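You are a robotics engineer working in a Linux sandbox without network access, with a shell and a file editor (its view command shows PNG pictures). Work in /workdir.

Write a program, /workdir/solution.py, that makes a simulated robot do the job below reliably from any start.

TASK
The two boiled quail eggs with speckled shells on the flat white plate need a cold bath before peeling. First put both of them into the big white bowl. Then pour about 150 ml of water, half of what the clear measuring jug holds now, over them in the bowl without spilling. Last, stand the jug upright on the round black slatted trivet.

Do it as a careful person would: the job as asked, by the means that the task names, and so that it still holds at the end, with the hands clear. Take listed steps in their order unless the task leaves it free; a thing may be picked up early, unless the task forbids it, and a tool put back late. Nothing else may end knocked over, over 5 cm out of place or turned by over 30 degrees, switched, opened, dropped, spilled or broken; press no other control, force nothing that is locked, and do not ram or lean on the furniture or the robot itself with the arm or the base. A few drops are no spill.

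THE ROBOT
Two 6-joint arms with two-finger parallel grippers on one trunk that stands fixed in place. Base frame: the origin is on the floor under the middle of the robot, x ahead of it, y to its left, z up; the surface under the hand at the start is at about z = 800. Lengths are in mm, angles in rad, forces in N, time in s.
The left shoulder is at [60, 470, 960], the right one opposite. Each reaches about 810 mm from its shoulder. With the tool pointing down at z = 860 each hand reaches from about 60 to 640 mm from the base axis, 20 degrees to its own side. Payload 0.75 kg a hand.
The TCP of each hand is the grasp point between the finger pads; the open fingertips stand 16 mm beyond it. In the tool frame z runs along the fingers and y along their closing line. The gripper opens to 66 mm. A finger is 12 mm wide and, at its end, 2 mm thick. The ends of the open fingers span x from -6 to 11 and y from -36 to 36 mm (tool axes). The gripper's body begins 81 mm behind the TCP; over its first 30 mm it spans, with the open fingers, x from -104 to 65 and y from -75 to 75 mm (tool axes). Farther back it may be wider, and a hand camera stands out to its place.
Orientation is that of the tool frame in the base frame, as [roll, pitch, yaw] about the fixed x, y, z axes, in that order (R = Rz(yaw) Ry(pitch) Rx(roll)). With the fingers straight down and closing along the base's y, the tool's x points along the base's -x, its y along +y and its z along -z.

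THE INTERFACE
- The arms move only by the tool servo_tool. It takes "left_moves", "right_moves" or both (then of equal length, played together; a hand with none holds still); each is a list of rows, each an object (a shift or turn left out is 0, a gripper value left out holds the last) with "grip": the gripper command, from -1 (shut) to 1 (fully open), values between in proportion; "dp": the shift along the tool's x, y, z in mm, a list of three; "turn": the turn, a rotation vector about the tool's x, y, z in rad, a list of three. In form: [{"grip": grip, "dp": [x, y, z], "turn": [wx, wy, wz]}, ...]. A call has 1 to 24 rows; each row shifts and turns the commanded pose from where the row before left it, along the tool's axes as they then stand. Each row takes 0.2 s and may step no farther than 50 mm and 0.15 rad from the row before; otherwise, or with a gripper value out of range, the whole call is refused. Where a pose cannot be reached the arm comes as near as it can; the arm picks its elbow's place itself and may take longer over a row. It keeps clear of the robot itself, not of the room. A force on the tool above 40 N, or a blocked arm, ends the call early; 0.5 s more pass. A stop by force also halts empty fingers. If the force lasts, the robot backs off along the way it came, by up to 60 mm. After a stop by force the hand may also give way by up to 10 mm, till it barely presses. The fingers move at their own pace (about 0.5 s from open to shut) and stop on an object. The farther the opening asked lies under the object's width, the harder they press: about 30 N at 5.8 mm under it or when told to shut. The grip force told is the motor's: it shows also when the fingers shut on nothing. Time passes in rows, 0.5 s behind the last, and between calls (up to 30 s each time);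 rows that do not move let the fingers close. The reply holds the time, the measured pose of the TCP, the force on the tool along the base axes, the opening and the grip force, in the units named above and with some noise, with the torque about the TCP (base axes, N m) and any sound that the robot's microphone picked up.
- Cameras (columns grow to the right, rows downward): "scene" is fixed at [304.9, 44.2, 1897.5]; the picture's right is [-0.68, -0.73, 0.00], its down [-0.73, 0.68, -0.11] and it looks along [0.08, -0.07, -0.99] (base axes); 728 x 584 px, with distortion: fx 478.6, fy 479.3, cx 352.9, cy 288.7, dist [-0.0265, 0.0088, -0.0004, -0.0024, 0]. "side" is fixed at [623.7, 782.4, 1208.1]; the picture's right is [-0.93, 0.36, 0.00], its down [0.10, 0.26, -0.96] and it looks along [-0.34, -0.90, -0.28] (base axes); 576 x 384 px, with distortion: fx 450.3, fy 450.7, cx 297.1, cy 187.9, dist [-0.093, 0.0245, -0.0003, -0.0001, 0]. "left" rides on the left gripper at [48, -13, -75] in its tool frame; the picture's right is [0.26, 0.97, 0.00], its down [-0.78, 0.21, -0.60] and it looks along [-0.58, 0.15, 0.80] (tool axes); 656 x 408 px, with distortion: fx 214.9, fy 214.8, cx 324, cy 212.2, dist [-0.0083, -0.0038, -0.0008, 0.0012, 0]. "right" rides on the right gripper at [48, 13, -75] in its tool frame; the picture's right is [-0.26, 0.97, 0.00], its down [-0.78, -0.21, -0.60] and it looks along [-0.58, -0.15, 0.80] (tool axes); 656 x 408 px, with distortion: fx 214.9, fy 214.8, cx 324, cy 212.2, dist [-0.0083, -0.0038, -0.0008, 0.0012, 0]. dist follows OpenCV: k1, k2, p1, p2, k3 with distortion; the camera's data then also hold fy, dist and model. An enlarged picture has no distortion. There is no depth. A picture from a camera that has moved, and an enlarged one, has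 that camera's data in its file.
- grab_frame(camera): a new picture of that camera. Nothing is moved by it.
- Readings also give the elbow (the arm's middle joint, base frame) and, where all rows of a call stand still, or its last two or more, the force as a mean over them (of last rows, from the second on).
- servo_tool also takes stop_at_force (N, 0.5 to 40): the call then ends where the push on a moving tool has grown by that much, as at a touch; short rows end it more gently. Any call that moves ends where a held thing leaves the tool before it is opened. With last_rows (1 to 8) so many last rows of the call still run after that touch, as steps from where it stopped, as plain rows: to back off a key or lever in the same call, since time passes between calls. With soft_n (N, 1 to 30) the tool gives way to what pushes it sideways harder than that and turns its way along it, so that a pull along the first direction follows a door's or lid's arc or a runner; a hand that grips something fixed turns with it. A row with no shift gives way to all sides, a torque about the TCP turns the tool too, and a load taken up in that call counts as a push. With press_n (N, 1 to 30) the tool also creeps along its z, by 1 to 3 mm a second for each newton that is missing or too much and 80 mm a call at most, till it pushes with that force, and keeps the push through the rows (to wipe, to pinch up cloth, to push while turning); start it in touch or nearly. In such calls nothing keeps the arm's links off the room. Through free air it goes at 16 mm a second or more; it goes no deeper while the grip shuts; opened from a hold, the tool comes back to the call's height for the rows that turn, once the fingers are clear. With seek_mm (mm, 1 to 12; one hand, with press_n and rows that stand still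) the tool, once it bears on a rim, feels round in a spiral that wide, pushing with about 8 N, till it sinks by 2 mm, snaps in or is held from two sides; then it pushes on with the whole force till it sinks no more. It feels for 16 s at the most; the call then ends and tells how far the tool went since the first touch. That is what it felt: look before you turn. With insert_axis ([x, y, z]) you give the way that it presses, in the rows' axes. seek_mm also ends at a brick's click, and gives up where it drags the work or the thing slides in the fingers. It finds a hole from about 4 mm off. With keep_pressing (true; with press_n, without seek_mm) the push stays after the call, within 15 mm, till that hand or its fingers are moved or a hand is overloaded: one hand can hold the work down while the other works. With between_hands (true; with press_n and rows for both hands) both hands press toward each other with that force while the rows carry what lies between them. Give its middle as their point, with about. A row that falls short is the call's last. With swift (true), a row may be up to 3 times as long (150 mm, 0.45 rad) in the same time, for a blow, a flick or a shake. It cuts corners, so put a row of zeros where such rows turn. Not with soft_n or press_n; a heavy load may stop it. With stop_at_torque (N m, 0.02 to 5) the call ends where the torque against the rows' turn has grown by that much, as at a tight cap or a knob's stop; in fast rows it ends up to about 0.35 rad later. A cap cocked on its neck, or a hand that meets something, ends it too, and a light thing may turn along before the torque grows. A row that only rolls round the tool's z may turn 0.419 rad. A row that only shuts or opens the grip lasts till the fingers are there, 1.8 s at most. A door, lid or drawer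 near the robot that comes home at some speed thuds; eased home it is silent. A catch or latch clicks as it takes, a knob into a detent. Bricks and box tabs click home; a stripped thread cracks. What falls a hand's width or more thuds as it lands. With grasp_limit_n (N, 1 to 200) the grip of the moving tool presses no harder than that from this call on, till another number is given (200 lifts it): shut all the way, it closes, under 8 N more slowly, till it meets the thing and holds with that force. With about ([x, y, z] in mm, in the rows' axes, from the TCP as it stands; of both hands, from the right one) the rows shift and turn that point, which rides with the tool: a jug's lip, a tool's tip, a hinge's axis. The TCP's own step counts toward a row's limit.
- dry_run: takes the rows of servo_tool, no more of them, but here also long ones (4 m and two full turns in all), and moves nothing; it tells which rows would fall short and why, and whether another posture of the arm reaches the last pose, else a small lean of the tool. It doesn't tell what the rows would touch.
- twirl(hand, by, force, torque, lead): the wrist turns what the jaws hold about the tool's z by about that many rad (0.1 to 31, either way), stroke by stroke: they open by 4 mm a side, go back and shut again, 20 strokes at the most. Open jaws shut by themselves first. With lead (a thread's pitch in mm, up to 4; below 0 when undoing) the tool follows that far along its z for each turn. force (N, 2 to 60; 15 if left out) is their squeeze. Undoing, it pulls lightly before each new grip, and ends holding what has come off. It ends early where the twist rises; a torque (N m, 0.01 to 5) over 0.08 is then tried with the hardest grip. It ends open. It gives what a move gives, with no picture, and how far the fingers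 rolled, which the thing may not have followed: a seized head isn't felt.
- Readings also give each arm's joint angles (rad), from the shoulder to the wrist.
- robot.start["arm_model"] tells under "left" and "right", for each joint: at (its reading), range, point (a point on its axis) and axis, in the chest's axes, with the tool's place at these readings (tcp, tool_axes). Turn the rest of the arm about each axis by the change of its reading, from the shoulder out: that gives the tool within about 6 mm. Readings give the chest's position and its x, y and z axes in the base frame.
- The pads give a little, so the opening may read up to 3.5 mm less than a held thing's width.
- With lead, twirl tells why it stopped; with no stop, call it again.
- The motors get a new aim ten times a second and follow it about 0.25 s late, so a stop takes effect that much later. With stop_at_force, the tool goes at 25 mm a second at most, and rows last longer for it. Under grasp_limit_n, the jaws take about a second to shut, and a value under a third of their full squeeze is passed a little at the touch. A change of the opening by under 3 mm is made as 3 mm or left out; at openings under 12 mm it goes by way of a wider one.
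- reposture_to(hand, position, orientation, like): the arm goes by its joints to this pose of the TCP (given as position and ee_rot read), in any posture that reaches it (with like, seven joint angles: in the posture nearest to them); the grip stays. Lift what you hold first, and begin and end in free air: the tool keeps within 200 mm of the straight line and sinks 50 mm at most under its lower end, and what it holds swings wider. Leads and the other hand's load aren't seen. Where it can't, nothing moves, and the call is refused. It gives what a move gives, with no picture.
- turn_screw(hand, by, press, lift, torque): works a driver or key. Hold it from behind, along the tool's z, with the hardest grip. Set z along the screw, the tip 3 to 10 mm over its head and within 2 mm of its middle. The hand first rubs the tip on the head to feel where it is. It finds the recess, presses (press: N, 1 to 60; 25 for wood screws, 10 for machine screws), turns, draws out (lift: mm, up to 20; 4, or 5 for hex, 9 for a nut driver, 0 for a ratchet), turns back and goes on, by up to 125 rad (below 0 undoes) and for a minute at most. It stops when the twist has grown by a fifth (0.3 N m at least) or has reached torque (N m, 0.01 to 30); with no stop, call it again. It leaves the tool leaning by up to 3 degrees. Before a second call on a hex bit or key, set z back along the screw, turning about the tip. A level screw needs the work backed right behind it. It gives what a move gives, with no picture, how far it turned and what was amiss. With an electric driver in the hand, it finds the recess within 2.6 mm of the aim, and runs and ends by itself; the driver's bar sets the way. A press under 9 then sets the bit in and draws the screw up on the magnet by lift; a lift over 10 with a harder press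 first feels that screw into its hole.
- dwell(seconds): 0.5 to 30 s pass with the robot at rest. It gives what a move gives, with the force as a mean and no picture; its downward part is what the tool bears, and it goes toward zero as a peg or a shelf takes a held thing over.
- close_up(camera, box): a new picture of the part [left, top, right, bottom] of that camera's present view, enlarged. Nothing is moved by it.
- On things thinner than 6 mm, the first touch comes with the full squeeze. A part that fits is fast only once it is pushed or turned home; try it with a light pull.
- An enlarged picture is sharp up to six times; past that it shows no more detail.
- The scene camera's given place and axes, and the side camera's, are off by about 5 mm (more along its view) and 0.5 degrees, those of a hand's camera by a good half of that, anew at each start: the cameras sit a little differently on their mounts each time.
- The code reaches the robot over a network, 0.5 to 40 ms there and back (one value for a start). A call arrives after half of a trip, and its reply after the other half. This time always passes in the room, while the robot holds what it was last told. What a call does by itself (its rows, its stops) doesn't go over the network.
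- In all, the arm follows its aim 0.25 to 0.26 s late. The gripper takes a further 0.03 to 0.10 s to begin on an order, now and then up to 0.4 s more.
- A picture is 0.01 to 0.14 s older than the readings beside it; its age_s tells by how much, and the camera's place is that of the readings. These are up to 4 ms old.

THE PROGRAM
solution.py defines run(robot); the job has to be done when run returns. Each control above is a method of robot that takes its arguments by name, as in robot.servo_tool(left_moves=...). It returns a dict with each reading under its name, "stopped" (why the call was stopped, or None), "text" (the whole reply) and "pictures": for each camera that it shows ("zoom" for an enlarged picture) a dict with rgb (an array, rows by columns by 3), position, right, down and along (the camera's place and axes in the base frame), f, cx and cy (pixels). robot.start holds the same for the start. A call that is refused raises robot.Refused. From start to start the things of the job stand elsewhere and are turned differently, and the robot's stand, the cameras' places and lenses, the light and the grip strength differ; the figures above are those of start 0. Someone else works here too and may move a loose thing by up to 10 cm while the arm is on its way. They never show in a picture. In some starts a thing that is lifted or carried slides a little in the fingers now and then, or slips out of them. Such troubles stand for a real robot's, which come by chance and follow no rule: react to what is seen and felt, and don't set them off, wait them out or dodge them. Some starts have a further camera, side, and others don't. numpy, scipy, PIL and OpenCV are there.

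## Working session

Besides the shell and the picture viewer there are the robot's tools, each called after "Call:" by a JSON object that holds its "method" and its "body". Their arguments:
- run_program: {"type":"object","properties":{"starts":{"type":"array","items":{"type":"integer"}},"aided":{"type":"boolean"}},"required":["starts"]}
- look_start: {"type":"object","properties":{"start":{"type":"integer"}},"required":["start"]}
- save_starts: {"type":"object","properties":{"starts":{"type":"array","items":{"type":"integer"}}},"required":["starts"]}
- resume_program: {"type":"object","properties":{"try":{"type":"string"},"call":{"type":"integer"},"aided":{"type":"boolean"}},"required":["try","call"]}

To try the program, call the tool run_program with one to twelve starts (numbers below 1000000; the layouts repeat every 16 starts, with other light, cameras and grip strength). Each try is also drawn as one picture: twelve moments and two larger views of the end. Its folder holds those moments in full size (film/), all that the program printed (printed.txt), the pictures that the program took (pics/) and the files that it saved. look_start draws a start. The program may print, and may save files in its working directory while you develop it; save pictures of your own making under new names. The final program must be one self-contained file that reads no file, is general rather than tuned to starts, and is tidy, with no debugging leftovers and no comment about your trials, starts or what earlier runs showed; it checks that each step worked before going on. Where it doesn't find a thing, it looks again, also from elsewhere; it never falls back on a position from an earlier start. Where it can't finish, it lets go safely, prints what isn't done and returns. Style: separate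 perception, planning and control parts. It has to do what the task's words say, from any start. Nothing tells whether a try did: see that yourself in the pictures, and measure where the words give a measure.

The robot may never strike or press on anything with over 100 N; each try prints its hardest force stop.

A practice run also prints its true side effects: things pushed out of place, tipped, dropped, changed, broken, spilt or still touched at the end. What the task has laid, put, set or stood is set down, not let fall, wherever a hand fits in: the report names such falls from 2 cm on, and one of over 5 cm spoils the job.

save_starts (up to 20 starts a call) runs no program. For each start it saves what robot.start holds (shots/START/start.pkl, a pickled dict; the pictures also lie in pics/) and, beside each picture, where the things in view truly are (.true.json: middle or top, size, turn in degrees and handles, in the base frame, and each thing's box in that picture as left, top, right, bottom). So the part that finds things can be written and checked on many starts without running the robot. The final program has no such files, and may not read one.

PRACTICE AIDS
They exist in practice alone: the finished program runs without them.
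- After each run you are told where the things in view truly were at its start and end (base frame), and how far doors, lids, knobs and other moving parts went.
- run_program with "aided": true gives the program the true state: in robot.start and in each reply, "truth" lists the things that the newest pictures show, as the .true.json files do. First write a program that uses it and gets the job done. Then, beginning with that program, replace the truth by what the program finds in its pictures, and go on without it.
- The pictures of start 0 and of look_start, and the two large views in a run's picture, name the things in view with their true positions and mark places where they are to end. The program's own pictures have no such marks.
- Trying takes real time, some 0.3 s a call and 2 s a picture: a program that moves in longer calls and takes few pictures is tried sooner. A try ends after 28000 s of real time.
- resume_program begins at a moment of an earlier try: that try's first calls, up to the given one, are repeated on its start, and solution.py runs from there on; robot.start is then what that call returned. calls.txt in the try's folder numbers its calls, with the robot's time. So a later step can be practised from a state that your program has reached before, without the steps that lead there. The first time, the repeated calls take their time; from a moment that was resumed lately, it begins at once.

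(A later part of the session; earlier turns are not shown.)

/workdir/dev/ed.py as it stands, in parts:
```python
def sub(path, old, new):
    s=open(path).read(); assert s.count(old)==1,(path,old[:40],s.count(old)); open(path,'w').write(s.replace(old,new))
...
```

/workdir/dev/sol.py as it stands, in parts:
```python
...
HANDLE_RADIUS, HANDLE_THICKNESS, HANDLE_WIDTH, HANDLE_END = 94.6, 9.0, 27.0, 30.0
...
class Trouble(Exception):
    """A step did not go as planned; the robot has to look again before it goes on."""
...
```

```bash
cd /workdir/dev; sed -n 1,310p src/40_control.py
```

```text
# ---------------------------------------------------------------------------------------------
# Control
# ---------------------------------------------------------------------------------------------

class Trouble(Exception):
    """A step did not go as planned; the robot has to look again before it goes on."""


class Camera:
    """Takes pictures and finds the things of the job in them."""

    def __init__(self, robot, name, put_right=lambda view: view):
        self.robot, self.name, self.put_right = robot, name, put_right
        self.view = View(robot.start['pictures'][name])

    def grab(self):
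        return View(self.robot.grab_frame(camera=self.name)['pictures'][self.name])

    def look(self):
        self.view = self.put_right(self.grab())
        return self.view

    def zoom(self, centre, radius):
        box = self.view.box_around(circle(centre, radius, 16))
        return self.put_right(View(self.robot.close_up(camera=self.name, box=box)['pictures']['zoom']))

    def trivet(self, last_seen):
        guesses = itertools.chain([] if last_seen is None else [last_seen], trivet_guesses(self.view))
        found = (fit_trivet(self.zoom(guess, 125), guess) for guess in guesses)
        return next((trivet for trivet in found if trivet is not None), None)

    def jug(self, trivet):
        for guess in jug_guesses(self.view):
            if trivet is not None and span(guess, trivet) < TRIVET_RADIUS:
                guess = level_with(self.view, guess, TRIVET_TOP + JUG_HEIGHT)
            jug = fit_jug(self.zoom(guess, 115), guess)
            if jug is not None:
                return jug
        return None

    def eggs(self, world):
        """The eggs in the bowl, on the plate and, if some are still missing, on the counter nearby."""
        eggs = []
        for dish, floor, radius in ((world.bowl, BOWL_FLOOR, 70), (world.plate, PLATE_FLOOR, 88)):
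            if dish is not None:
                middle = at_height(dish, floor + EGG_WIDTH / 2)
                eggs += find_eggs(self.zoom(middle, 110), middle, radius)
        if len(eggs) < EGG_COUNT and world.plate is not None:
            for guess in loose_egg_guesses(self.view, world.plate):
                if gap_to(guess[None], obstacles(world))[0] > -25:
                    eggs += find_eggs(self.zoom(guess, 80), guess, 25)[:1]
        return eggs[:EGG_COUNT]

    def fill_in(self, world, before, with_eggs):
        """Adds to the world what it still lacks and a new picture shows; tells whether it is complete."""
        view = self.look()
        if world.bowl is None:
            world.bowl = find_white_disc(view, BOWL_RADIUS, BOWL_RIM)
        if world.plate is None:
            world.plate = find_white_disc(view, PLATE_RADIUS, PLATE_RIM)
        if world.trivet is None:
            world.trivet = self.trivet(before.trivet)
        if world.jug is None:
            world.jug = self.jug(world.trivet)
        if not world.cups:
            world.cups = [cup for cup in find_cups(view) if world.jug is None or span(cup, world.jug[:3, 3]) > 80]
        if with_eggs and len(world.eggs) < EGG_COUNT:
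            world.eggs += [egg for egg in self.eggs(world) if all(span(egg.centre, known.centre) > 22 for known in world.eggs)]
        return world.is_laid_out() and (not with_eggs or len(world.eggs) >= EGG_COUNT)


class Arm:
    """One arm.

    Goals are true poses; `error` (from the hand's camera) and `lag` (from the readings) turn them into commands.
    `seat` is the camera's pose in the tool frame.
    While the fingers are shut, `taken_at` is the pose at which they took hold; `grasp` is how they hold the jug.
    """

    def __init__(self, robot, hand):
        self.robot, self.hand = robot, hand
        self.camera = Camera(robot, hand, self.put_right)
        self.note(robot.start)
        self.command = self.reading
        self.seat, self.seat_is_checked = np.linalg.inv(self.reading) @ self.camera.view.frame, False
        self.error, self.lag = np.zeros(6), np.zeros(6)
        self.taken_at, self.grasp, self.stalls = None, None, 0

    def note(self, reply):
        axes = Rotation.from_euler('xyz', reply[self.hand + '_ee_rot']).as_matrix()
        self.reading = pose(reply[self.hand + '_position'], axes)
        self.opening = reply[self.hand + '_grip_width']

    @property
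    def pose(self):
        """Where the tool is believed to be."""
        return plus(self.reading, self.error)

    @property
    def tcp(self):
        return self.pose[:3, 3]

    @property
    def jug(self):
        """Where a jug that is held is believed to be."""
        return self.pose @ np.linalg.inv(self.grasp.in_jug(SAG))

    def put_right(self, view):
        """A picture of the hand's camera with the fingers blanked out, and from where the hand is believed to be."""
        view.place(self.pose @ self.seat)
        for side in (-1, 1):
            view.hide(transform(self.pose, finger_points(self.opening, side)[:-4]))
        return view

    def check_seat(self):
        """Corrects the camera's seat by where it sees the open fingers."""
        view = self.camera.grab()
        view.place(self.seat)
        motion = sight_fingers(view, self.opening)
        if motion is not None:
            self.seat, self.seat_is_checked = motion @ self.seat, True

    def correct(self, motion):
        """Takes over an error that the hand's last picture has shown."""
        self.error = difference(motion @ self.pose, self.reading)
        self.camera.view.place(self.pose @ self.seat)

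    def sight_dish(self, centre, radius):
        """Corrects the hand by a look at a dish; tells whether the dish was there."""
        motion = sight_dish(self.camera.look(), self.tcp, centre, radius)
        if motion is not None:
            self.correct(motion)
        return motion is not None

    def send(self, rows, **options):
        reply = self.robot.servo_tool(**{self.hand + '_moves': rows}, **options)
        self.note(reply)
        if reply['stopped'] or 'out of reach' in reply['text']:
            self.command, self.lag = self.reading, np.zeros(6)
            self.stalls += self.holds_handle()
            raise Trouble(f'the {self.hand} arm ' + ('was stopped' if reply['stopped'] else 'has fallen short'))

    def follow(self, goals, step=40.0, turn=0.13):
        """Moves through the poses, at most `step` and `turn` a row."""
        commands = [self.command]
        for goal in goals:
            commands += line(commands[-1], within_reach(self.hand, plus(plus(goal, -self.error), self.lag)), step, turn)
        moves = [np.linalg.inv(a) @ b for a, b in zip(commands, commands[1:])]
        rows = [{'dp': move[:3, 3].tolist(), 'turn': rotation_vector(move[:3, :3]).tolist()} for move in moves]
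        for first in range(0, len(rows), 24):
            self.send(rows[first:first + 24])
        self.command = commands[-1]

    def miss(self, goal):
        return difference(goal, self.pose)

    def take_up(self, goal, gain=0.8):
        """Adds to later commands what the soft joints have left the tool short of the goal."""
        limit = np.array([22, 22, 26, 0.09, 0.09, 0.09])
        self.lag = np.clip(self.lag + gain * self.miss(goal), -limit, limit)

    def reach(self, goal, step=15.0, stages=1, tries=1):
        """Goes straight to the goal in stages, making up for the lag after each, and tries again while it is off."""
        length = np.linalg.norm(goal[:3, 3] - self.tcp)
        for stage in line(self.pose, goal, length / stages + 1e-3, np.inf)[:-1] + tries * [goal]:
            self.follow([stage], step, 0.07)
            off = np.linalg.norm(self.miss(stage)[:3])
            self.take_up(stage)
            if self.taken_at is None and self.lag[2] < -14:
                raise Trouble(f'something is in the way of the {self.hand} hand')
            if stage is goal and off < 2.5:
                break

    def rise(self, goal, step=20.0):
        """Goes up; the lag then lies the other way than on the way down."""
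        self.lag = np.r_[max(self.lag[2], 8.0) * UP, 0, 0, 0]
        self.reach(goal, step)

    def rise_to(self, height):
        if self.tcp[2] < height - 18:
            self.rise(within_reach(self.hand, over(self.pose, height), EASY_REACH))

    def travel(self, goal, world, step=48.0):
        """Takes the hand through free air to a pose, from higher up if there is no way otherwise."""
        for height in (EGG_CARRY_HEIGHT, 1040, 1120):
            self.rise_to(height)
            way = joint_way(self.hand, self.command, goal, hand_points(self.hand, self.opening + 10), obstacles(world))
            if way is not None:
                self.error, self.lag = np.zeros(6), np.zeros(6)
                return self.follow(way, step, 0.145)
        raise Trouble(f'the {self.hand} arm has no free way')

    def open_to(self, opening):
        self.taken_at = None
        self.send([{'grip': 2 * opening / FULL_OPENING - 1}])

    def close(self, force):
        self.taken_at = self.pose
        self.send([{'grip': -1.0}], grasp_limit_n=force)
        self.wait(0.5)

    def wait(self, seconds):
        self.note(self.robot.dwell(seconds=seconds))

    def holds_egg(self):
        return self.taken_at is not None and self.grasp is None and 18 < self.opening < 38

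    def holds_handle(self):
        return self.taken_at is not None and self.grasp is not None and 5 < self.opening < 17


class Job:
    """Looks, takes the next step, and looks again, until all is done."""

    def __init__(self, robot):
        self.arms = {hand: Arm(robot, hand) for hand in SHOULDERS}
        self.overhead = Camera(robot, 'scene')
        self.world = World()
        self.content = jug_content(USUAL_LEVEL)
        self.poured, self.blind_tilt = 0.0, DRY_TILT + 0.26
        self.troubles = Counter()

    @property
    def wanted(self):
        """Midway between the amount that the task names and half of what the jug was seen to hold."""
        return (PORTION + np.clip(self.content / 2, 0.85 * PORTION, 1.15 * PORTION)) / 2

    def eggs_are_in(self):
        return self.poured > 0 or sum(map(self.world.in_bowl, self.world.eggs)) >= EGG_COUNT

    def needs_water(self):
        return self.poured < self.wanted - 15

    def jug_is_on_trivet(self):
        world = self.world
        return world.jug is not None and world.trivet is not None and span(world.jug[:3, 3], world.trivet) < 32

    def undone(self):
        steps = {'the eggs are not both in the bowl': self.world.bowl is None or not self.eggs_are_in(),
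                 'the water is not poured': self.needs_water(),
                 'the jug is not on the trivet': not self.jug_is_on_trivet()}
        return [step for step, is_open in steps.items() if is_open]

    def do(self):
        """Goes on until all is done, or until the same trouble keeps coming back."""
        for _ in range(16):
            try:
                self.put_back()
                self.survey()
                if not self.undone():
                    break
                self.move_jug() if self.eggs_are_in() else self.move_egg()
            except Trouble as trouble:
                self.note(trouble)
            if max(self.troubles.values(), default=0) > 4:
                break
        with suppress(Trouble):
            self.put_back()
            self.park()

    def note(self, trouble):
        print(f'Looking again, because {trouble}.')
        self.troubles[str(trouble)] += 1

    @contextmanager
    def attempt(self, arm, frame):
        """Notes it if taking hold at a pose fails, so that the next plan prefers another."""
        try:
            yield
        except Trouble:
            self.world.failures.append((arm.hand, frame))
            raise

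    def put_back(self):
        """Returns what a hand still holds to where it was taken."""
        for arm in self.arms.values():
            if arm.holds_egg():
                self.put_egg_back(arm)
            elif arm.holds_handle():
                self.put_jug_back(arm)

    # Looking

    def park(self):
        for arm in self.arms.values():
            if np.linalg.norm(arm.reading[:3, 3] - park_pose(arm.hand)[:3, 3]) > 30:
                arm.travel(park_pose(arm.hand), self.world)
                if not arm.seat_is_checked:
                    arm.check_seat()

    def vantage_points(self, world):
        """The overhead camera, twice, and then each hand's camera from above the counter."""
        yield from 2 * [self.overhead]
        for arm in self.arms.values():
            arm.open_to(FULL_OPENING)
            for lookout in lookout_poses(arm.hand):
                arm.travel(lookout, world)
                if world.dish_near(arm.tcp):
                    arm.sight_dish(*world.dish_near(arm.tcp))
                yield arm.camera
            self.park()

    def survey(self):
        """Finds everything anew, with the hands out of the way."""
        self.park()
        world = World(failures=self.world.failures)
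        for camera in self.vantage_points(world):
            if camera.fill_in(world, self.world, with_eggs=not self.poured):
                break
        self.world = world
```

```bash
cd /workdir/dev; sed -n 310,600p src/40_control.py; cat dbg.py; cat mk.py; cat ed.py
```

```text
        self.world = world
        self.park()
        if not world.is_laid_out():
            raise Trouble('not everything could be found')
        if self.poured:
            self.measure_water()

    def measure_water(self):
        water = water_in_bowl(self.overhead.zoom(self.world.bowl, 135), self.world.bowl)
        if water is None:
            raise Trouble('the bowl is not to be seen where it was')
        self.poured = water or self.poured

    def bowl_has_moved(self):
        """Sees from overhead whether the bowl stands elsewhere now, while a hand is busy, and notes where."""
        world = self.world
        bowl = find_white_disc(self.overhead.look(), BOWL_RADIUS, BOWL_RIM, near=world.bowl)
        if bowl is None or span(bowl, world.bowl) < 8:
            return False
        world.eggs = [Egg(egg.centre + world.in_bowl(egg) * (bowl - world.bowl), egg.yaw) for egg in world.eggs]
        world.bowl = bowl
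        return True

    def trivet_has_moved(self):
        trivet = fit_trivet(self.overhead.zoom(self.world.trivet, 210), self.world.trivet, 120)
        if trivet is None or span(trivet, self.world.trivet) < 8:
            return False
        self.world.trivet = trivet
        return True

    def follow_up(self):
        return self.bowl_has_moved() | self.trivet_has_moved()

    # The eggs

    def move_egg(self):
        move = plan_egg(self.world)
        if move is None:
            raise Trouble('no egg that is left can be found and reached')
        arm = self.arms[move.hand]
        with self.attempt(arm, egg_pose(move.egg.centre, move.heading, move.pitch)):
            self.pick_egg(arm, move.egg, move.heading, move.pitch)
        if move.relay is not None:
            return self.put_egg(arm, move.relay)
        for _ in range(3):
            places = egg_place_options(self.world, arm.hand)
            if not places:
                raise Trouble('the bowl is out of reach')
            try:
                return self.put_egg(arm, places[0][1])
            except Trouble as trouble:
                if not arm.holds_egg():
                    raise
                self.note(trouble)
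                self.carry_egg(arm, look_from(arm.hand, arm.taken_at, self.world.plate))
                self.bowl_has_moved()

    def egg_seen(self, view, egg, within):
        eggs = [found for found in find_eggs(view, egg.centre, 45) if span(found.centre, egg.centre) < within]
        if not eggs:
            raise Trouble('the egg is no longer where it was')
        return min(eggs, key=lambda found: span(found.centre, egg.centre))

    def pick_egg(self, arm, egg, heading, pitch):
        centre, radius = self.world.dish_near(egg.centre)
        arm.grasp = None
        arm.open_to(EGG_OPENING)
        arm.travel(look_from(arm.hand, egg_pose(egg.centre, heading, pitch), centre), self.world)
        if not arm.sight_dish(centre, radius):
            raise Trouble('the dish is not under the hand')
        if span(egg.centre, centre) > 80:
            arm.reach(over(egg_pose(egg.centre, heading, pitch), EGG_CARRY_HEIGHT), 30)
            arm.camera.look()
        egg = self.egg_seen(arm.camera.view, egg, 22)
        try:
            arm.reach(shifted(egg_pose(egg.centre, heading, pitch), 42 * UP), stages=2)
            low = egg_pose(self.egg_seen(arm.camera.look(), egg, 15).centre, heading, pitch)
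            arm.reach(shifted(low, 24 * UP), 8, tries=2)
            arm.reach(low, 6, stages=2, tries=2)
            arm.close(EGG_SQUEEZE)
        finally:
            arm.rise_to(EGG_CARRY_HEIGHT)
        if not arm.holds_egg():
            raise Trouble('the egg is not in the fingers')

    def carry_egg(self, arm, goal):
        arm.travel(goal, self.world, 25)
        if not arm.holds_egg():
            raise Trouble('the egg has slipped out')

    def put_egg(self, arm, low):
        """Carries the egg to a dish, makes sure of where that is, and lays the egg in it."""
        centre, radius = self.world.dish_near(low[:3, 3])
        self.carry_egg(arm, look_from(arm.hand, low, centre))
        if not arm.sight_dish(centre, radius):
            raise Trouble('the dish is not under the hand')
        arm.reach(over(low, centre[2] + 45), 15, stages=2)
        if self.bowl_has_moved():
            raise Trouble('the bowl has been moved')
        self.lay_egg(arm, low)

    def put_egg_back(self, arm):
        low = arm.taken_at
        self.carry_egg(arm, look_from(arm.hand, low, self.world.plate))
        arm.sight_dish(*self.world.dish_near(low[:3, 3]))
        self.lay_egg(arm, low)

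    def lay_egg(self, arm, low):
        arm.reach(shifted(low, 20 * UP), 12, stages=3)
        arm.reach(shifted(low, 2 * UP), 6, stages=2, tries=2)
        arm.open_to(EGG_RELEASE)
        arm.rise_to(EGG_CARRY_HEIGHT)

    # The jug

    def planner(self):
        """A planner that asks less of the shoulders for each time that an arm has stalled with the jug."""
        strength = SHOULDER_STRENGTH - 0.6 * sum(arm.stalls for arm in self.arms.values())
        return JugPlanner(self.world, self.overhead.view.eye, strength)

    def move_jug(self):
        """Takes the jug, pours if the plan says so, and stands it down again."""
        leg = self.planner().plan(self.needs_water())[1]
        if leg is None:
            raise Trouble('the jug cannot be reached or brought to its place')
        arm = self.arms[leg.grasp.hand]
        with self.attempt(arm, self.world.jug @ leg.grasp.in_jug()):
            self.take_jug(arm, leg.grasp)
            self.lift_jug(arm)
        for _ in range(4):
            try:
                if leg.heading is not None:
                    self.pour(arm, leg.heading)
                return self.stand_jug(arm, leg)
            except Trouble as trouble:
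                if not arm.holds_handle():
                    raise
                self.note(trouble)
                self.hold_upright(arm)
                self.follow_up()
                leg = self.planner().plan_on(arm.grasp, arm.pose, self.needs_water())[1]
                if leg is None:
                    raise Trouble('the jug has to be taken in another way') from trouble

    def see_jug(self, arm, afresh):
        level = level_for(self.content - self.poured)
        found = sight_jug(arm.camera.look(), arm.tcp, self.world.jug, level, afresh)
        if found is None:
            raise Trouble('the jug is not to be seen where it was')
        arm.correct(found[0])
        if np.linalg.norm(arm.error[:3]) > 36:
            raise Trouble('the jug has been moved')
        if not (afresh or self.poured):
            self.content = jug_content(found[1])

    def take_jug(self, arm, grasp):
        """Pinches the handle; fingers that shut too far have only its edge, and go in deeper."""
        above, ready, pinch = grasp.approach(self.world.jug)
        arm.grasp = grasp
        arm.open_to(grasp.OPENING)
        arm.travel(grasp.viewpoint(self.world), self.world)
        self.see_jug(arm, afresh=True)
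        arm.reach(above, 25)
        try:
            arm.reach(ready, 20, tries=2)
            self.see_jug(arm, afresh=False)
            arm.reach(pinch, 8, stages=3, tries=2)
            arm.close(200)
            if arm.holds_handle() and arm.opening < HANDLE_THICKNESS - 0.5:
                arm.open_to(grasp.OPENING)
                arm.reach(shifted(pinch, 6 * pinch[:3, 2]), 4, tries=2)
                arm.close(200)
            if not arm.holds_handle():
                raise Trouble('the handle is not in the fingers')
        except Trouble:
            self.let_go(arm, self.world.jug)
            raise

    def lift_jug(self, arm):
        jug = self.world.jug
        arm.lag = np.array([0, 0, 12.0, 0, 0, 0])
        arm.reach(lifted(arm.grasp, jug, jug[2, 3] + 35), 6)
        if not arm.holds_handle():
            self.let_go(arm, arm.jug)
            raise Trouble('the jug has slipped out')
        arm.reach(lifted(arm.grasp, jug), 15)

    def let_go(self, arm, jug):
        ready = arm.grasp.approach(jug)[1]
        arm.open_to(arm.grasp.OPENING)
        arm.lag = np.array([0, 0, 6.0, 0, 0, 0])
        arm.reach(ready, 10, stages=2)
        arm.reach(shifted(ready, 50 * UP), 25)

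    def hold_upright(self, arm):
        arm.rise(lifted(arm.grasp, pose(arm.jug[:3, 3], rot('z', bearing(arm.jug[:3, 0])))), 12)

    def carry_jug(self, arm, goal):
        way = carry_way(self.world, arm.grasp, arm.pose, goal)[1] or swing(arm.hand, arm.pose, goal)
        arm.follow(eased(way, 16, 0.07))
        arm.take_up(goal)
        if not arm.holds_handle():
            raise Trouble('the jug has slipped out')

    def pour(self, arm, heading):
        """Tips the jug by small steps until the bowl shows the wanted amount."""
        def tipped(start, end):
            tilts = np.linspace(start, end, int(abs(end - start) / 0.05) + 2)[1:]
            return [pouring_pose(self.world.bowl, heading, tilt) @ arm.grasp.in_jug(SAG) for tilt in tilts]

        self.carry_jug(arm, tipped(0, 0)[-1])
        self.measure_water()
        self.see_held_jug(arm)
        tilt, first = 0.0, DRY_TILT + self.poured / POURED_PER_RAD
        try:
            for goal in np.linspace(0, first, 4)[1:]:
                way, tilt = tipped(tilt, goal), goal
                arm.follow(way)
                arm.take_up(way[-1])
            for _ in range(60):
                before = self.poured
                self.measure_water()
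                missing, rise = self.wanted - self.poured, self.poured - before
                if missing < 4:
                    break
                if tilt > (STEEPEST_TILT if self.poured else self.blind_tilt):
                    self.blind_tilt = min(tilt + 0.05, STEEPEST_TILT)
                    raise Trouble('the bowl is not seen to fill')
                if missing > 3 * rise:
                    step = np.clip(0.3 * missing / POURED_PER_RAD, 0.008, 0.025)
                    way, tilt = tipped(tilt, tilt + step), tilt + step
                    arm.follow(way)
                arm.wait(1.8)
        finally:
            arm.lag[2] += 6
            arm.follow(tipped(tilt, 0))
        arm.take_up(tipped(0, 0)[-1])
        self.measure_water()
        if self.needs_water():
            raise Trouble('there is too little water in the bowl')

    def see_held_jug(self, arm):
        """Corrects the hand by where the overhead camera sees the rim of the jug in it."""
        rim = transform(arm.jug, JUG_HEIGHT * UP)[0]
        clearness, seen = find_rim(self.overhead.zoom(rim, 115), rim, 40)
        if clearness > 0.25:
            arm.error[:3] += seen - rim

    def stand_jug(self, arm, leg):
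        """Carries the jug to its rest, makes sure that nothing has been moved there, and sets it down."""
        rest = leg.rest
        if self.follow_up():
            raise Trouble('something has been moved')
        self.carry_jug(arm, lifted(arm.grasp, rest, leg.height))
        arm.reach(lifted(arm.grasp, rest, rest[2, 3] + 45), 12, stages=2)
        if self.follow_up():
            raise Trouble('something has been moved')
        self.see_held_jug(arm)
        self.lower_jug(arm, rest)

    def put_jug_back(self, arm):
        if span(arm.tcp, arm.taken_at[:3, 3]) > 30:
            self.hold_upright(arm)
            self.carry_jug(arm, lifted(arm.grasp, self.world.jug))
        self.lower_jug(arm, self.world.jug)

    def lower_jug(self, arm, rest):
        """Lowers the jug by small steps until the hand no longer follows, and lets go."""
        def gap():
            return arm.jug[2, 3] - rest[2, 3]

        sinking_lag = np.clip(arm.lag[2], -6.0, 0.0)
        if gap() > 32:
            arm.reach(lifted(arm.grasp, rest, rest[2, 3] + 32), 8, tries=3)
        arm.lag[2] = sinking_lag
        for height in np.arange(min(gap(), 32) - 4, -44, -4):
            goal = lifted(arm.grasp, rest, rest[2, 3] + height)
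            arm.follow([goal], 2)
            if arm.miss(goal)[2] < -8 - max(0.0, gap() - 10):
                self.world.jug = rest
                return self.let_go(arm, arm.jug)
        raise Trouble('the jug has found nothing to stand on')


def run(robot):
    job = Job(robot)
    job.do()
    print('Not done: ' + '; '.join(job.undone()) if job.undone() else f'Done, with about {job.poured:.0f} ml in the bowl.')
import pickle, traceback, time as _time
np.set_printoptions(precision=2, suppress=True, linewidth=200)
LOG = []; LINES = []
_print = print
def say(*a):
    LINES.append(f'[{sum(not n.startswith("mark") for n, _, _ in LOG) - 1}] ' + ' '.join(str(x) for x in a))
def print(*a):
    _print(*a); say('PRINT', *a)
class Spy:
    def __init__(s, robot):
        s._r = robot; s.start = robot.start; s.Refused = robot.Refused; s.n = 0
        LOG.append(('start', {}, robot.start))
    def __getattr__(s, name):
        f = getattr(s._r, name)
        def call(**kw):
            r = f(**kw); s.n += 1
            LOG.append((name, kw, r))
            if r.get('stopped'): say('   STOP', r['stopped'])
            for l in r.get('text', '').split('\n'):
                if any(k in l for k in ('short', 'sound', 'out of reach')): say('   TEXT', l[:200])
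            return r
        return call
def plain(v):
    if hasattr(v, '__dataclass_fields__'): return {a: plain(b) for a, b in vars(v).items()}
    if isinstance(v, list): return [plain(x) for x in v]
    return v
def mark(tag, **kw): LOG.append(('mark:' + tag, {k: plain(v) for k, v in kw.items()}, {}))
def dump():
    pickle.dump(LOG, open('log.pkl', 'wb')); open('trace.txt', 'w').write('\n'.join(LINES) + '\n')
def true(name):
    return [t for t in LOG[[i for i, x in enumerate(LOG) if not x[0].startswith('mark')][-1]][2].get('truth', []) if name in t['name']]
def traced(cls, name, after=None, before=None):
    f = getattr(cls, name)
    def g(self, *a, **k):
        if before: before(self, *a, **k)
        r = f(self, *a, **k)
        if after: after(self, r, *a, **k)
        return r
    setattr(cls, name, g)
def e6(v): return f'{v[:3].round(1)} {np.degrees(v[3:]).round(1)}'
def legs(found):
    c, l = found
    if l is None: return 'NONE'
    return f'{c:.2f} {l.grasp} pour {None if l.heading is None else round(np.degrees(l.heading))} rest {l.rest[:3, 3].round()} {np.degrees(bearing(l.rest[:3, 0])):.0f} h {l.height}'
def jugs(arm):
    t = true('jug'); g = getattr(arm, 'grasp', None)
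    if not t or g is None or not arm.holds_handle(): return ''
    j = arm.pose @ np.linalg.inv(g.in_jug(SAG)); t = t[0]
    return f'| jug off {(np.array(t["centre"]) - transform(j, np.array([-15, 0, 72.]))[0]).round()} tilt true {t.get("tilt")} bel {np.degrees(np.arccos(j[2, 2])):.1f} dyaw {np.degrees(wrap(np.radians(t["yaw"]) + np.pi - bearing(j[:3, 0]))):.0f}'
traced(Arm, 'correct', lambda s, r, *a: say('  error', s.hand, e6(s.error), 'at', s.tcp.round()))
traced(Arm, 'reach', lambda s, r, goal, *a, **k: say('  reach', goal[:3, 3].round(), 'miss', e6(s.miss(goal)), 'lag', s.lag[:3].round(), 'w', s.opening))
traced(Arm, 'check_seat', lambda s, r: say('  seat', s.hand, s.seat_is_checked, (s.seat[:3, 3]-(48.3, 12.7*(1 if s.hand=='right' else -1), -74.6)).round(1)))
traced(Arm, 'close', lambda s, r, *a: say('  closed', s.opening))
traced(Arm, 'sight_dish', lambda s, r, c, rad: mark('dish', centre=c, radius=rad, ok=r, hand=s.hand))
traced(Job, 'egg_seen', lambda s, r, view, egg, within: say('  egg shift', (r.centre-egg.centre).round(1), round(np.degrees(wrap(2*(r.yaw-egg.yaw))/2))))
traced(Job, 'survey', lambda s, r: (mark('survey', world=s.world), say('SURVEY bowl', s.world.bowl.round(), 'plate', s.world.plate.round(), 'trivet', s.world.trivet.round(), 'jug', s.world.jug[:3, 3].round(), round(np.degrees(bearing(s.world.jug[:3, 0]))), 'eggs', [e.centre[:2].round() for e in s.world.eggs], 'cups', len(s.world.cups))))
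traced(Job, 'pick_egg', before=lambda s, arm, egg, h, p: say('PICK', arm.hand, egg.centre.round(), round(h, 2), p))
traced(Job, 'see_jug', lambda s, r, arm, afresh: say('  content', round(s.content)), lambda s, arm, afresh: mark('jug', world=s.world, afresh=afresh, error=arm.error, hand=arm.hand))
traced(Job, 'measure_water', lambda s, r: say('  water', round(s.poured), *[jugs(a) for a in s.arms.values()]), lambda s: mark('water', bowl=s.world.bowl))
traced(Job, 'bowl_has_moved', lambda s, r: say('  bowl moved', r))
traced(Job, 'follow_up', lambda s, r: say('  follow_up', r, *[jugs(a) for a in s.arms.values()]), lambda s: mark('follow', world=s.world))
traced(Job, 'let_go', before=lambda s, arm, j: say('  let go at', j[:3, 3].round(), 'lag', arm.lag[:3].round(), jugs(arm)))
traced(Job, 'see_held_jug', lambda s, r, arm: say('  held', e6(arm.error), jugs(arm)), lambda s, arm: (say('  before', e6(arm.error)), mark('held', jug=arm.jug)))
traced(JugPlanner, 'plan', lambda s, r, *a: say('PLAN', legs(r)))
traced(JugPlanner, 'plan_on', lambda s, r, *a: say('PLAN ON', legs(r)))
_run = run
def run(robot):
    try: _run(Spy(robot))
    except Exception:
        traceback.print_exc(); say(traceback.format_exc())
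    dump()
import glob,types,sys
def source(): return ''.join(open(f).read() for f in sorted(glob.glob('/workdir/dev/src/*.py')))
def module():
    open('/workdir/dev/sol.py','w').write(source())
    import sol; return sol
if __name__=='__main__':
    s=source()
    for f in sys.argv[1:]: s+='\n\n'+open(f).read()
    open('/workdir/solution.py','w').write(s.rstrip()+'\n')
def sub(path, old, new):
    s=open(path).read(); assert s.count(old)==1,(path,old[:40],s.count(old)); open(path,'w').write(s.replace(old,new))
def between(path, a, b, new):
    s=open(path).read(); i=s.index(a); j=s.index(b,i) if b else len(s); open(path,'w').write(s[:i]+new+s[j:])
H,G,P,L,C=['/workdir/dev/src/'+f for f in ('00_head.py','10_geometry.py','20_perception.py','30_planning.py','40_control.py')]
```

```bash
cd /workdir; ls; ls runs 2>/dev/null | tail -20; cat dev/tr.sh; cat dev/gs.py | head -40
```

```text
dev
pics
runs
shots
solution.py
start0
025_start58
026_start58
027_start58
028_start58
029_start34
029_start37
029_start42
029_start44
029_start5
029_start56
029_start57
029_start63
030_start34
030_start37
030_start42
030_start44
030_start55
030_start56
030_start57
030_start63
#!/bin/bash
# tr.sh run [from] [to]: short trace
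awk -v a=${2:-0} -v b=${3:-9999} '{n=$1; gsub(/[^0-9]/,"",n); if (n+0>=a && n+0<=b) print}' /workdir/runs/$1/trace.txt | sed 's/array//g; s/\. \+/ /g; s/\.\]/]/g; s/\., */ /g; s/  */ /g; s/\[ /[/g; s/HandleGrasp//; s/hand=//; s/Looking again, because/AGAIN/' | cut -c1-190
import pickle,sys,glob,re,numpy as np
np.set_printoptions(precision=1,suppress=True,linewidth=220)
def jug(r):
    t=[x for x in r.get('truth',[]) if 'jug' in x['name']]
    return t[0] if t else None
for d in sorted(sum((glob.glob(f'/workdir/runs/{p}*') for p in sys.argv[1:]),[])):
    try: L=[x for x in pickle.load(open(d+'/log.pkl','rb')) if not x[0].startswith('mark')]
    except Exception: continue
    plans=[(int(re.match(r'\[(\d+)',l).group(1)),re.search(r"side=(.*?), pitch=(.*?), skew=(.*?), flip=(\w+)",l)) for l in open(d+'/trace.txt') if 'PLAN' in l and 'NONE' not in l]
    for i,(n,kw,r) in enumerate(L):
        if kw.get('grasp_limit_n')==200:
            h='left' if 'left_moves' in kw else 'right'
            p=[m for k,m in plans if k<i][-1]
            a,b=jug(L[i-4][2]),jug(L[i+1][2])
            mv=(np.array(b['centre'])-a['centre'])[:2] if a and b else None
            loc=None
            if mv is not None:
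                y=np.radians(a['yaw']); loc=np.array([mv@[np.cos(y),np.sin(y)],mv@[-np.sin(y),np.cos(y)]])
            nxt=[x[2] for x in L[i+2:i+8] if h+'_grip_width' in x[2]]
            print(d.split('/')[-1],i,h[0],p.groups(),'g',L[i+1][2][h+'_gripper_force'],'w',L[i+1][2][h+'_grip_width'],'moved',loc,'dyaw',b['yaw']-a['yaw'] if a and b else None,'then',[(x[h+'_grip_width'],jug(x) and jug(x)['tilt']) for x in nxt[:3]])
```

```bash
cd /workdir/dev; python gs.py 021 022 023 | cut -c1-220
```

```text
021_start1 77 r ('1', '0.96', '0.0', 'False') g 23.1 w 9.9 moved [-0.9 -1.8] dyaw -1.0 then [(10.5, 0), (10.8, 3), (10.8, 5)]
021_start1 120 l ('1', '0.96', '0.0', 'True') g 23.1 w 9.0 moved [ 2. -2.] dyaw 1.0 then [(9.3, 7), (9.6, 7), (9.6, 4)]
021_start3 79 r ('1', '0.87', '0.0', 'False') g 20.4 w 9.9 moved [-0.8 -6.4] dyaw -4.0 then [(11.5, 5), (11.5, 6), (11.5, 7)]
021_start4 76 r ('-1', '0.87', '0.0', 'False') g 33.4 w 9.7 moved [0.1 3.2] dyaw 1.0 then [(9.9, 1), (9.9, 2), (9.7, 4)]
021_start5 79 r ('-1', '0.87', '0.0', 'False') g 28.4 w 9.9 moved [ 3.1 -0.3] dyaw 1.0 then [(9.6, 3), (9.6, 1), (9.9, 1)]
021_start5 126 l ('-1', '0.96', '-0.12', 'False') g 28.1 w 9.6 moved [3.9 3.1] dyaw -1.0 then [(9.6, 2), (9.6, 6), (9.6, 8)]
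021_start7 76 r ('1', '0.87', '0.0', 'False') g 33.4 w 9.7 moved [ 1.8 -1.3] dyaw 0.0 then [(9.7, 2), (9.7, 4), (9.7, 4)]
022_start32 83 r ('1', '0.87', '0.0', 'True') g 20.8 w 9.6 moved [ 2. -0.] dyaw 0.0 then [(10.0, 4), (10.0, 3), (10.0, 2)]
022_start34 165 r ('1', '0.87', '0.0', 'True') g 33.2 w 10.0 moved [-3.9 -5.1] dyaw -3.0 then [(9.6, 2), (9.6, 2), (9.6, 2)]
022_start35 81 r ('1', '0.87', '0.0', 'False') g 32.9 w 9.7 moved [-0.8 -4.9] dyaw -4.0 then [(9.7, 2), (9.7, 2), (9.7, 1)]
022_start37 82 r ('-1', '1.08', '0.12', 'False') g 33.2 w 9.8 moved [-3.1  0.3] dyaw 0.0 then [(9.6, 2), (9.6, 1), (9.8, 2)]
022_start38 158 r ('-1', '0.87', '0.0', 'False') g 26.5 w 9.9 moved [0.6 1.3] dyaw 1.0 then [(9.5, 1), (9.5, 1), (9.9, 8)]
022_start41 82 r ('1', '0.96', '0.0', 'True') g 32.4 w 9.8 moved [ 0.2 -8.1] dyaw 0.0 then [(9.6, 3), (9.8, 5), (9.0, 3)]
022_start43 81 r ('1', '0.87', '0.0', 'False') g 33.1 w 9.6 moved [ 0.8 -1.2] dyaw -2.0 then [(9.4, 6), (9.4, 5), (9.4, 3)]
022_start44 91 r ('1', '0.96', '0.0', 'True') g 31.1 w 9.5 moved [ 2.5 -3.3] dyaw 1.0 then [(9.5, 5), (9.7, 5), (9.7, 5)]
022_start45 79 r ('1', '0.96', '0.0', 'False') g 32.7 w 9.7 moved [1.  0.2] dyaw 0.0 then [(9.5, 5), (9.5, 3), (9.6, 1)]
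022_start45 124 l ('-1', '0.87', '0.12', 'False') g 33.0 w 9.8 moved [0. 0.] dyaw 1.0 then [(9.6, 3), (10.0, 2), (9.8, 1)]
022_start46 79 r ('-1', '0.96', '0.0', 'False') g 33.0 w 9.8 moved [-0.7  0.7] dyaw 1.0 then [(9.8, 1), (9.8, 1), (9.8, 3)]
023_start48 82 r ('1', '0.87', '0.0', 'True') g 25.0 w 9.6 moved [-2. -4.] dyaw -1.0 then [(10.2, 4), (10.2, 3), (10.2, 1)]
023_start49 80 r ('1', '0.96', '0.0', 'False') g 32.8 w 9.9 moved [-1.5 -4.9] dyaw -1.0 then [(9.6, 2), (9.6, 2), (9.9, 5)]
023_start49 123 r ('1', '0.96', '0.0', 'False') g 33.1 w 9.6 moved [-3.8 -5.1] dyaw 0.0 then [(9.6, 2), (9.6, 1), (9.6, 2)]
023_start49 184 l ('-1', '0.87', '0.12', 'False') g 33.5 w 9.3 moved [2. 0.] dyaw 0.0 then [(9.0, 7), (9.0, 5), (8.7, 4)]
023_start50 83 r ('1', '0.87', '0.0', 'True') g 25.9 w 9.9 moved [-1.7 -5.6] dyaw -2.0 then [(9.5, 2), (9.5, 2), (10.3, 3)]
023_start51 81 r ('1', '0.87', '0.0', 'False') g 22.0 w 10.1 moved [-0.8 -4.9] dyaw -4.0 then [(10.1, 4), (10.1, 5), (10.1, 6)]
023_start52 80 r ('-1', '0.87', '0.0', 'False') g 20.2 w 10.1 moved [-1.5  1.7] dyaw 1.0 then [(11.2, 3), (11.4, 4), (11.4, 7)]
023_start53 82 r ('-1', '0.87', '0.0', 'False') g 33.0 w 9.7 moved [-1.6  2.7] dyaw 2.0 then [(9.5, 1), (9.5, 3), (9.5, 3)]
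023_start53 172 l ('-1', '1.08', '-0.12', 'False') g 33.0 w 9.7 moved [1.9 3.7] dyaw 1.0 then [(9.5, 3), (9.5, 2), (9.5, 3)]
023_start54 83 r ('-1', '0.87', '0.0', 'False') g 29.7 w 9.8 moved [-0.3  0.9] dyaw 1.0 then [(9.6, 2), (9.6, 2), (9.8, 7)]
023_start55 80 r ('1', '0.87', '0.0', 'False') g 33.1 w 9.6 moved [ 0.8 -1.2] dyaw 0.0 then [(9.6, 2), (9.6, 5), (9.6, 4)]
023_start56 139 r ('1', '0.87', '0.0', 'False') g 32.9 w 9.0 moved [ 1.3 -0.6] dyaw -1.0 then [(9.0, 1), (9.0, 3), (9.0, 2)]
023_start57 82 r ('1', '0.96', '0.0', 'True') g 29.2 w 8.5 moved [  7.4 -14.2] dyaw 4.0 then [(8.7, 2), (9.0, 2), (9.0, 2)]
023_start58 97 r ('-1', '0.87', '0.0', 'False') g 20.9 w 8.6 moved [-7.1  2.9] dyaw 2.0 then [(9.6, 16), (0.0, 0), (0.0, 0)]
023_start58 119 r ('-1', '0.87', '0.0', 'False') g 21.1 w 9.6 moved [-1.3  2.5] dyaw 2.0 then [(10.6, 5), (0.0, 87), (0.0, 86)]
023_start63 80 r ('-1', '0.96', '0.0', 'False') g 33.2 w 9.7 moved [-3.3  5.8] dyaw 1.0 then [(9.5, 2), (9.5, 0), (9.5, 3)]
```

```bash
cd /workdir/dev; cp -r src src_old6; cat > e1.py <<'EOF'
from ed import *
sub(C, '''    """A step did not go as planned; the robot has to look again before it goes on."""

''', '''    """A step did not go as planned; the robot has to look again before it goes on, at most `tries` times."""

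    def __init__(self, reason, tries=5):
        super().__init__(reason)
        self.tries = tries

''')
sub(C, '''        self.troubles = Counter()
''', '''        self.troubles, self.is_stuck = Counter(), False
''')
sub(C, '''            if max(self.troubles.values(), default=0) > 4:
                break
''', '''            if self.is_stuck:
                break
''')
sub(C, '''        self.troubles[str(trouble)] += 1
''', '''        self.troubles[str(trouble)] += 1
        self.is_stuck |= self.troubles[str(trouble)] >= trouble.tries
''')
sub(C, "raise Trouble('not everything could be found')", "raise Trouble('not everything could be found', tries=2)")
sub(C, "arm.opening < HANDLE_THICKNESS - 0.5", "arm.opening < HANDLE_THICKNESS - 0.2")
EOF
python e1.py; time python fake.py 7 7,lift 7,pourstall,trivet,shallow 4,bowl 4,latebowl,eggslip,jugslip '7,nobowl!' 2>&1 | tail -50; python mk.py dbg.py
```

```text
   calls 149 pics 70 water 151 held [False, False] 7 s
== 7 {'pourstall': 1, 'trivet': 1, 'shallow': 1}
   egg let go [382. -60. 823.] from bowl 23
   egg let go [358. -20. 823.] from bowl 23
   FAULT shallow
   jug let go [ 339. -310.  800.] gap 0
   FAULT pourstall
Looking again, because the right arm was stopped.
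   FAULT trivet
Looking again, because something has been moved.
   jug let go [ 569. -173.  818.] gap 0
Done, with about 151 ml in the bowl.
   calls 129 pics 71 water 151 held [False, False] 5 s
== 4 {'bowl': 1}
   FAULT bowl
Looking again, because the dish is not under the hand.
   egg let go [ 438. -107.  823.] from bowl 32
   egg let go [429. -62. 830.] from bowl 20
   jug let go [ 621. -143.  818.] gap 0
Done, with about 151 ml in the bowl.
   calls 122 pics 65 water 151 held [False, False] 6 s
== 4 {'latebowl': 1, 'eggslip': 1, 'jugslip': 1}
   FAULT eggslip
Looking again, because the egg is not in the fingers.
   FAULT latebowl
Looking again, because the bowl has been moved.
   egg let go [ 438. -107.  823.] from bowl 32
   egg let go [429. -62. 830.] from bowl 20
   FAULT jugslip
Looking again, because the jug has slipped out.
   jug let go [ 621. -143.  818.] gap 0
Done, with about 151 ml in the bowl.
   calls 153 pics 80 water 151 held [False, False] 8 s
== 7 {'nobowl': 'always'}
   FAULT nobowl
Looking again, because the dish is not under the hand.
   FAULT nobowl
Looking again, because the dish is not under the hand.
   FAULT nobowl
Looking again, because the dish is not under the hand.
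   egg let go [379. 195. 821.] from bowl 235
   FAULT nobowl
Looking again, because the dish is not under the hand.
   FAULT nobowl
Looking again, because the dish is not under the hand.
   FAULT nobowl
Looking again, because the dish is not under the hand.
   egg let go [379. 195. 823.] from bowl 235
Not done: the eggs are not both in the bowl; the water is not poured; the jug is not on the trivet
   calls 52 pics 30 water 0 held [False, False] 3 s
real	0m32.966s
user	0m32.838s
sys	0m0.118s
```

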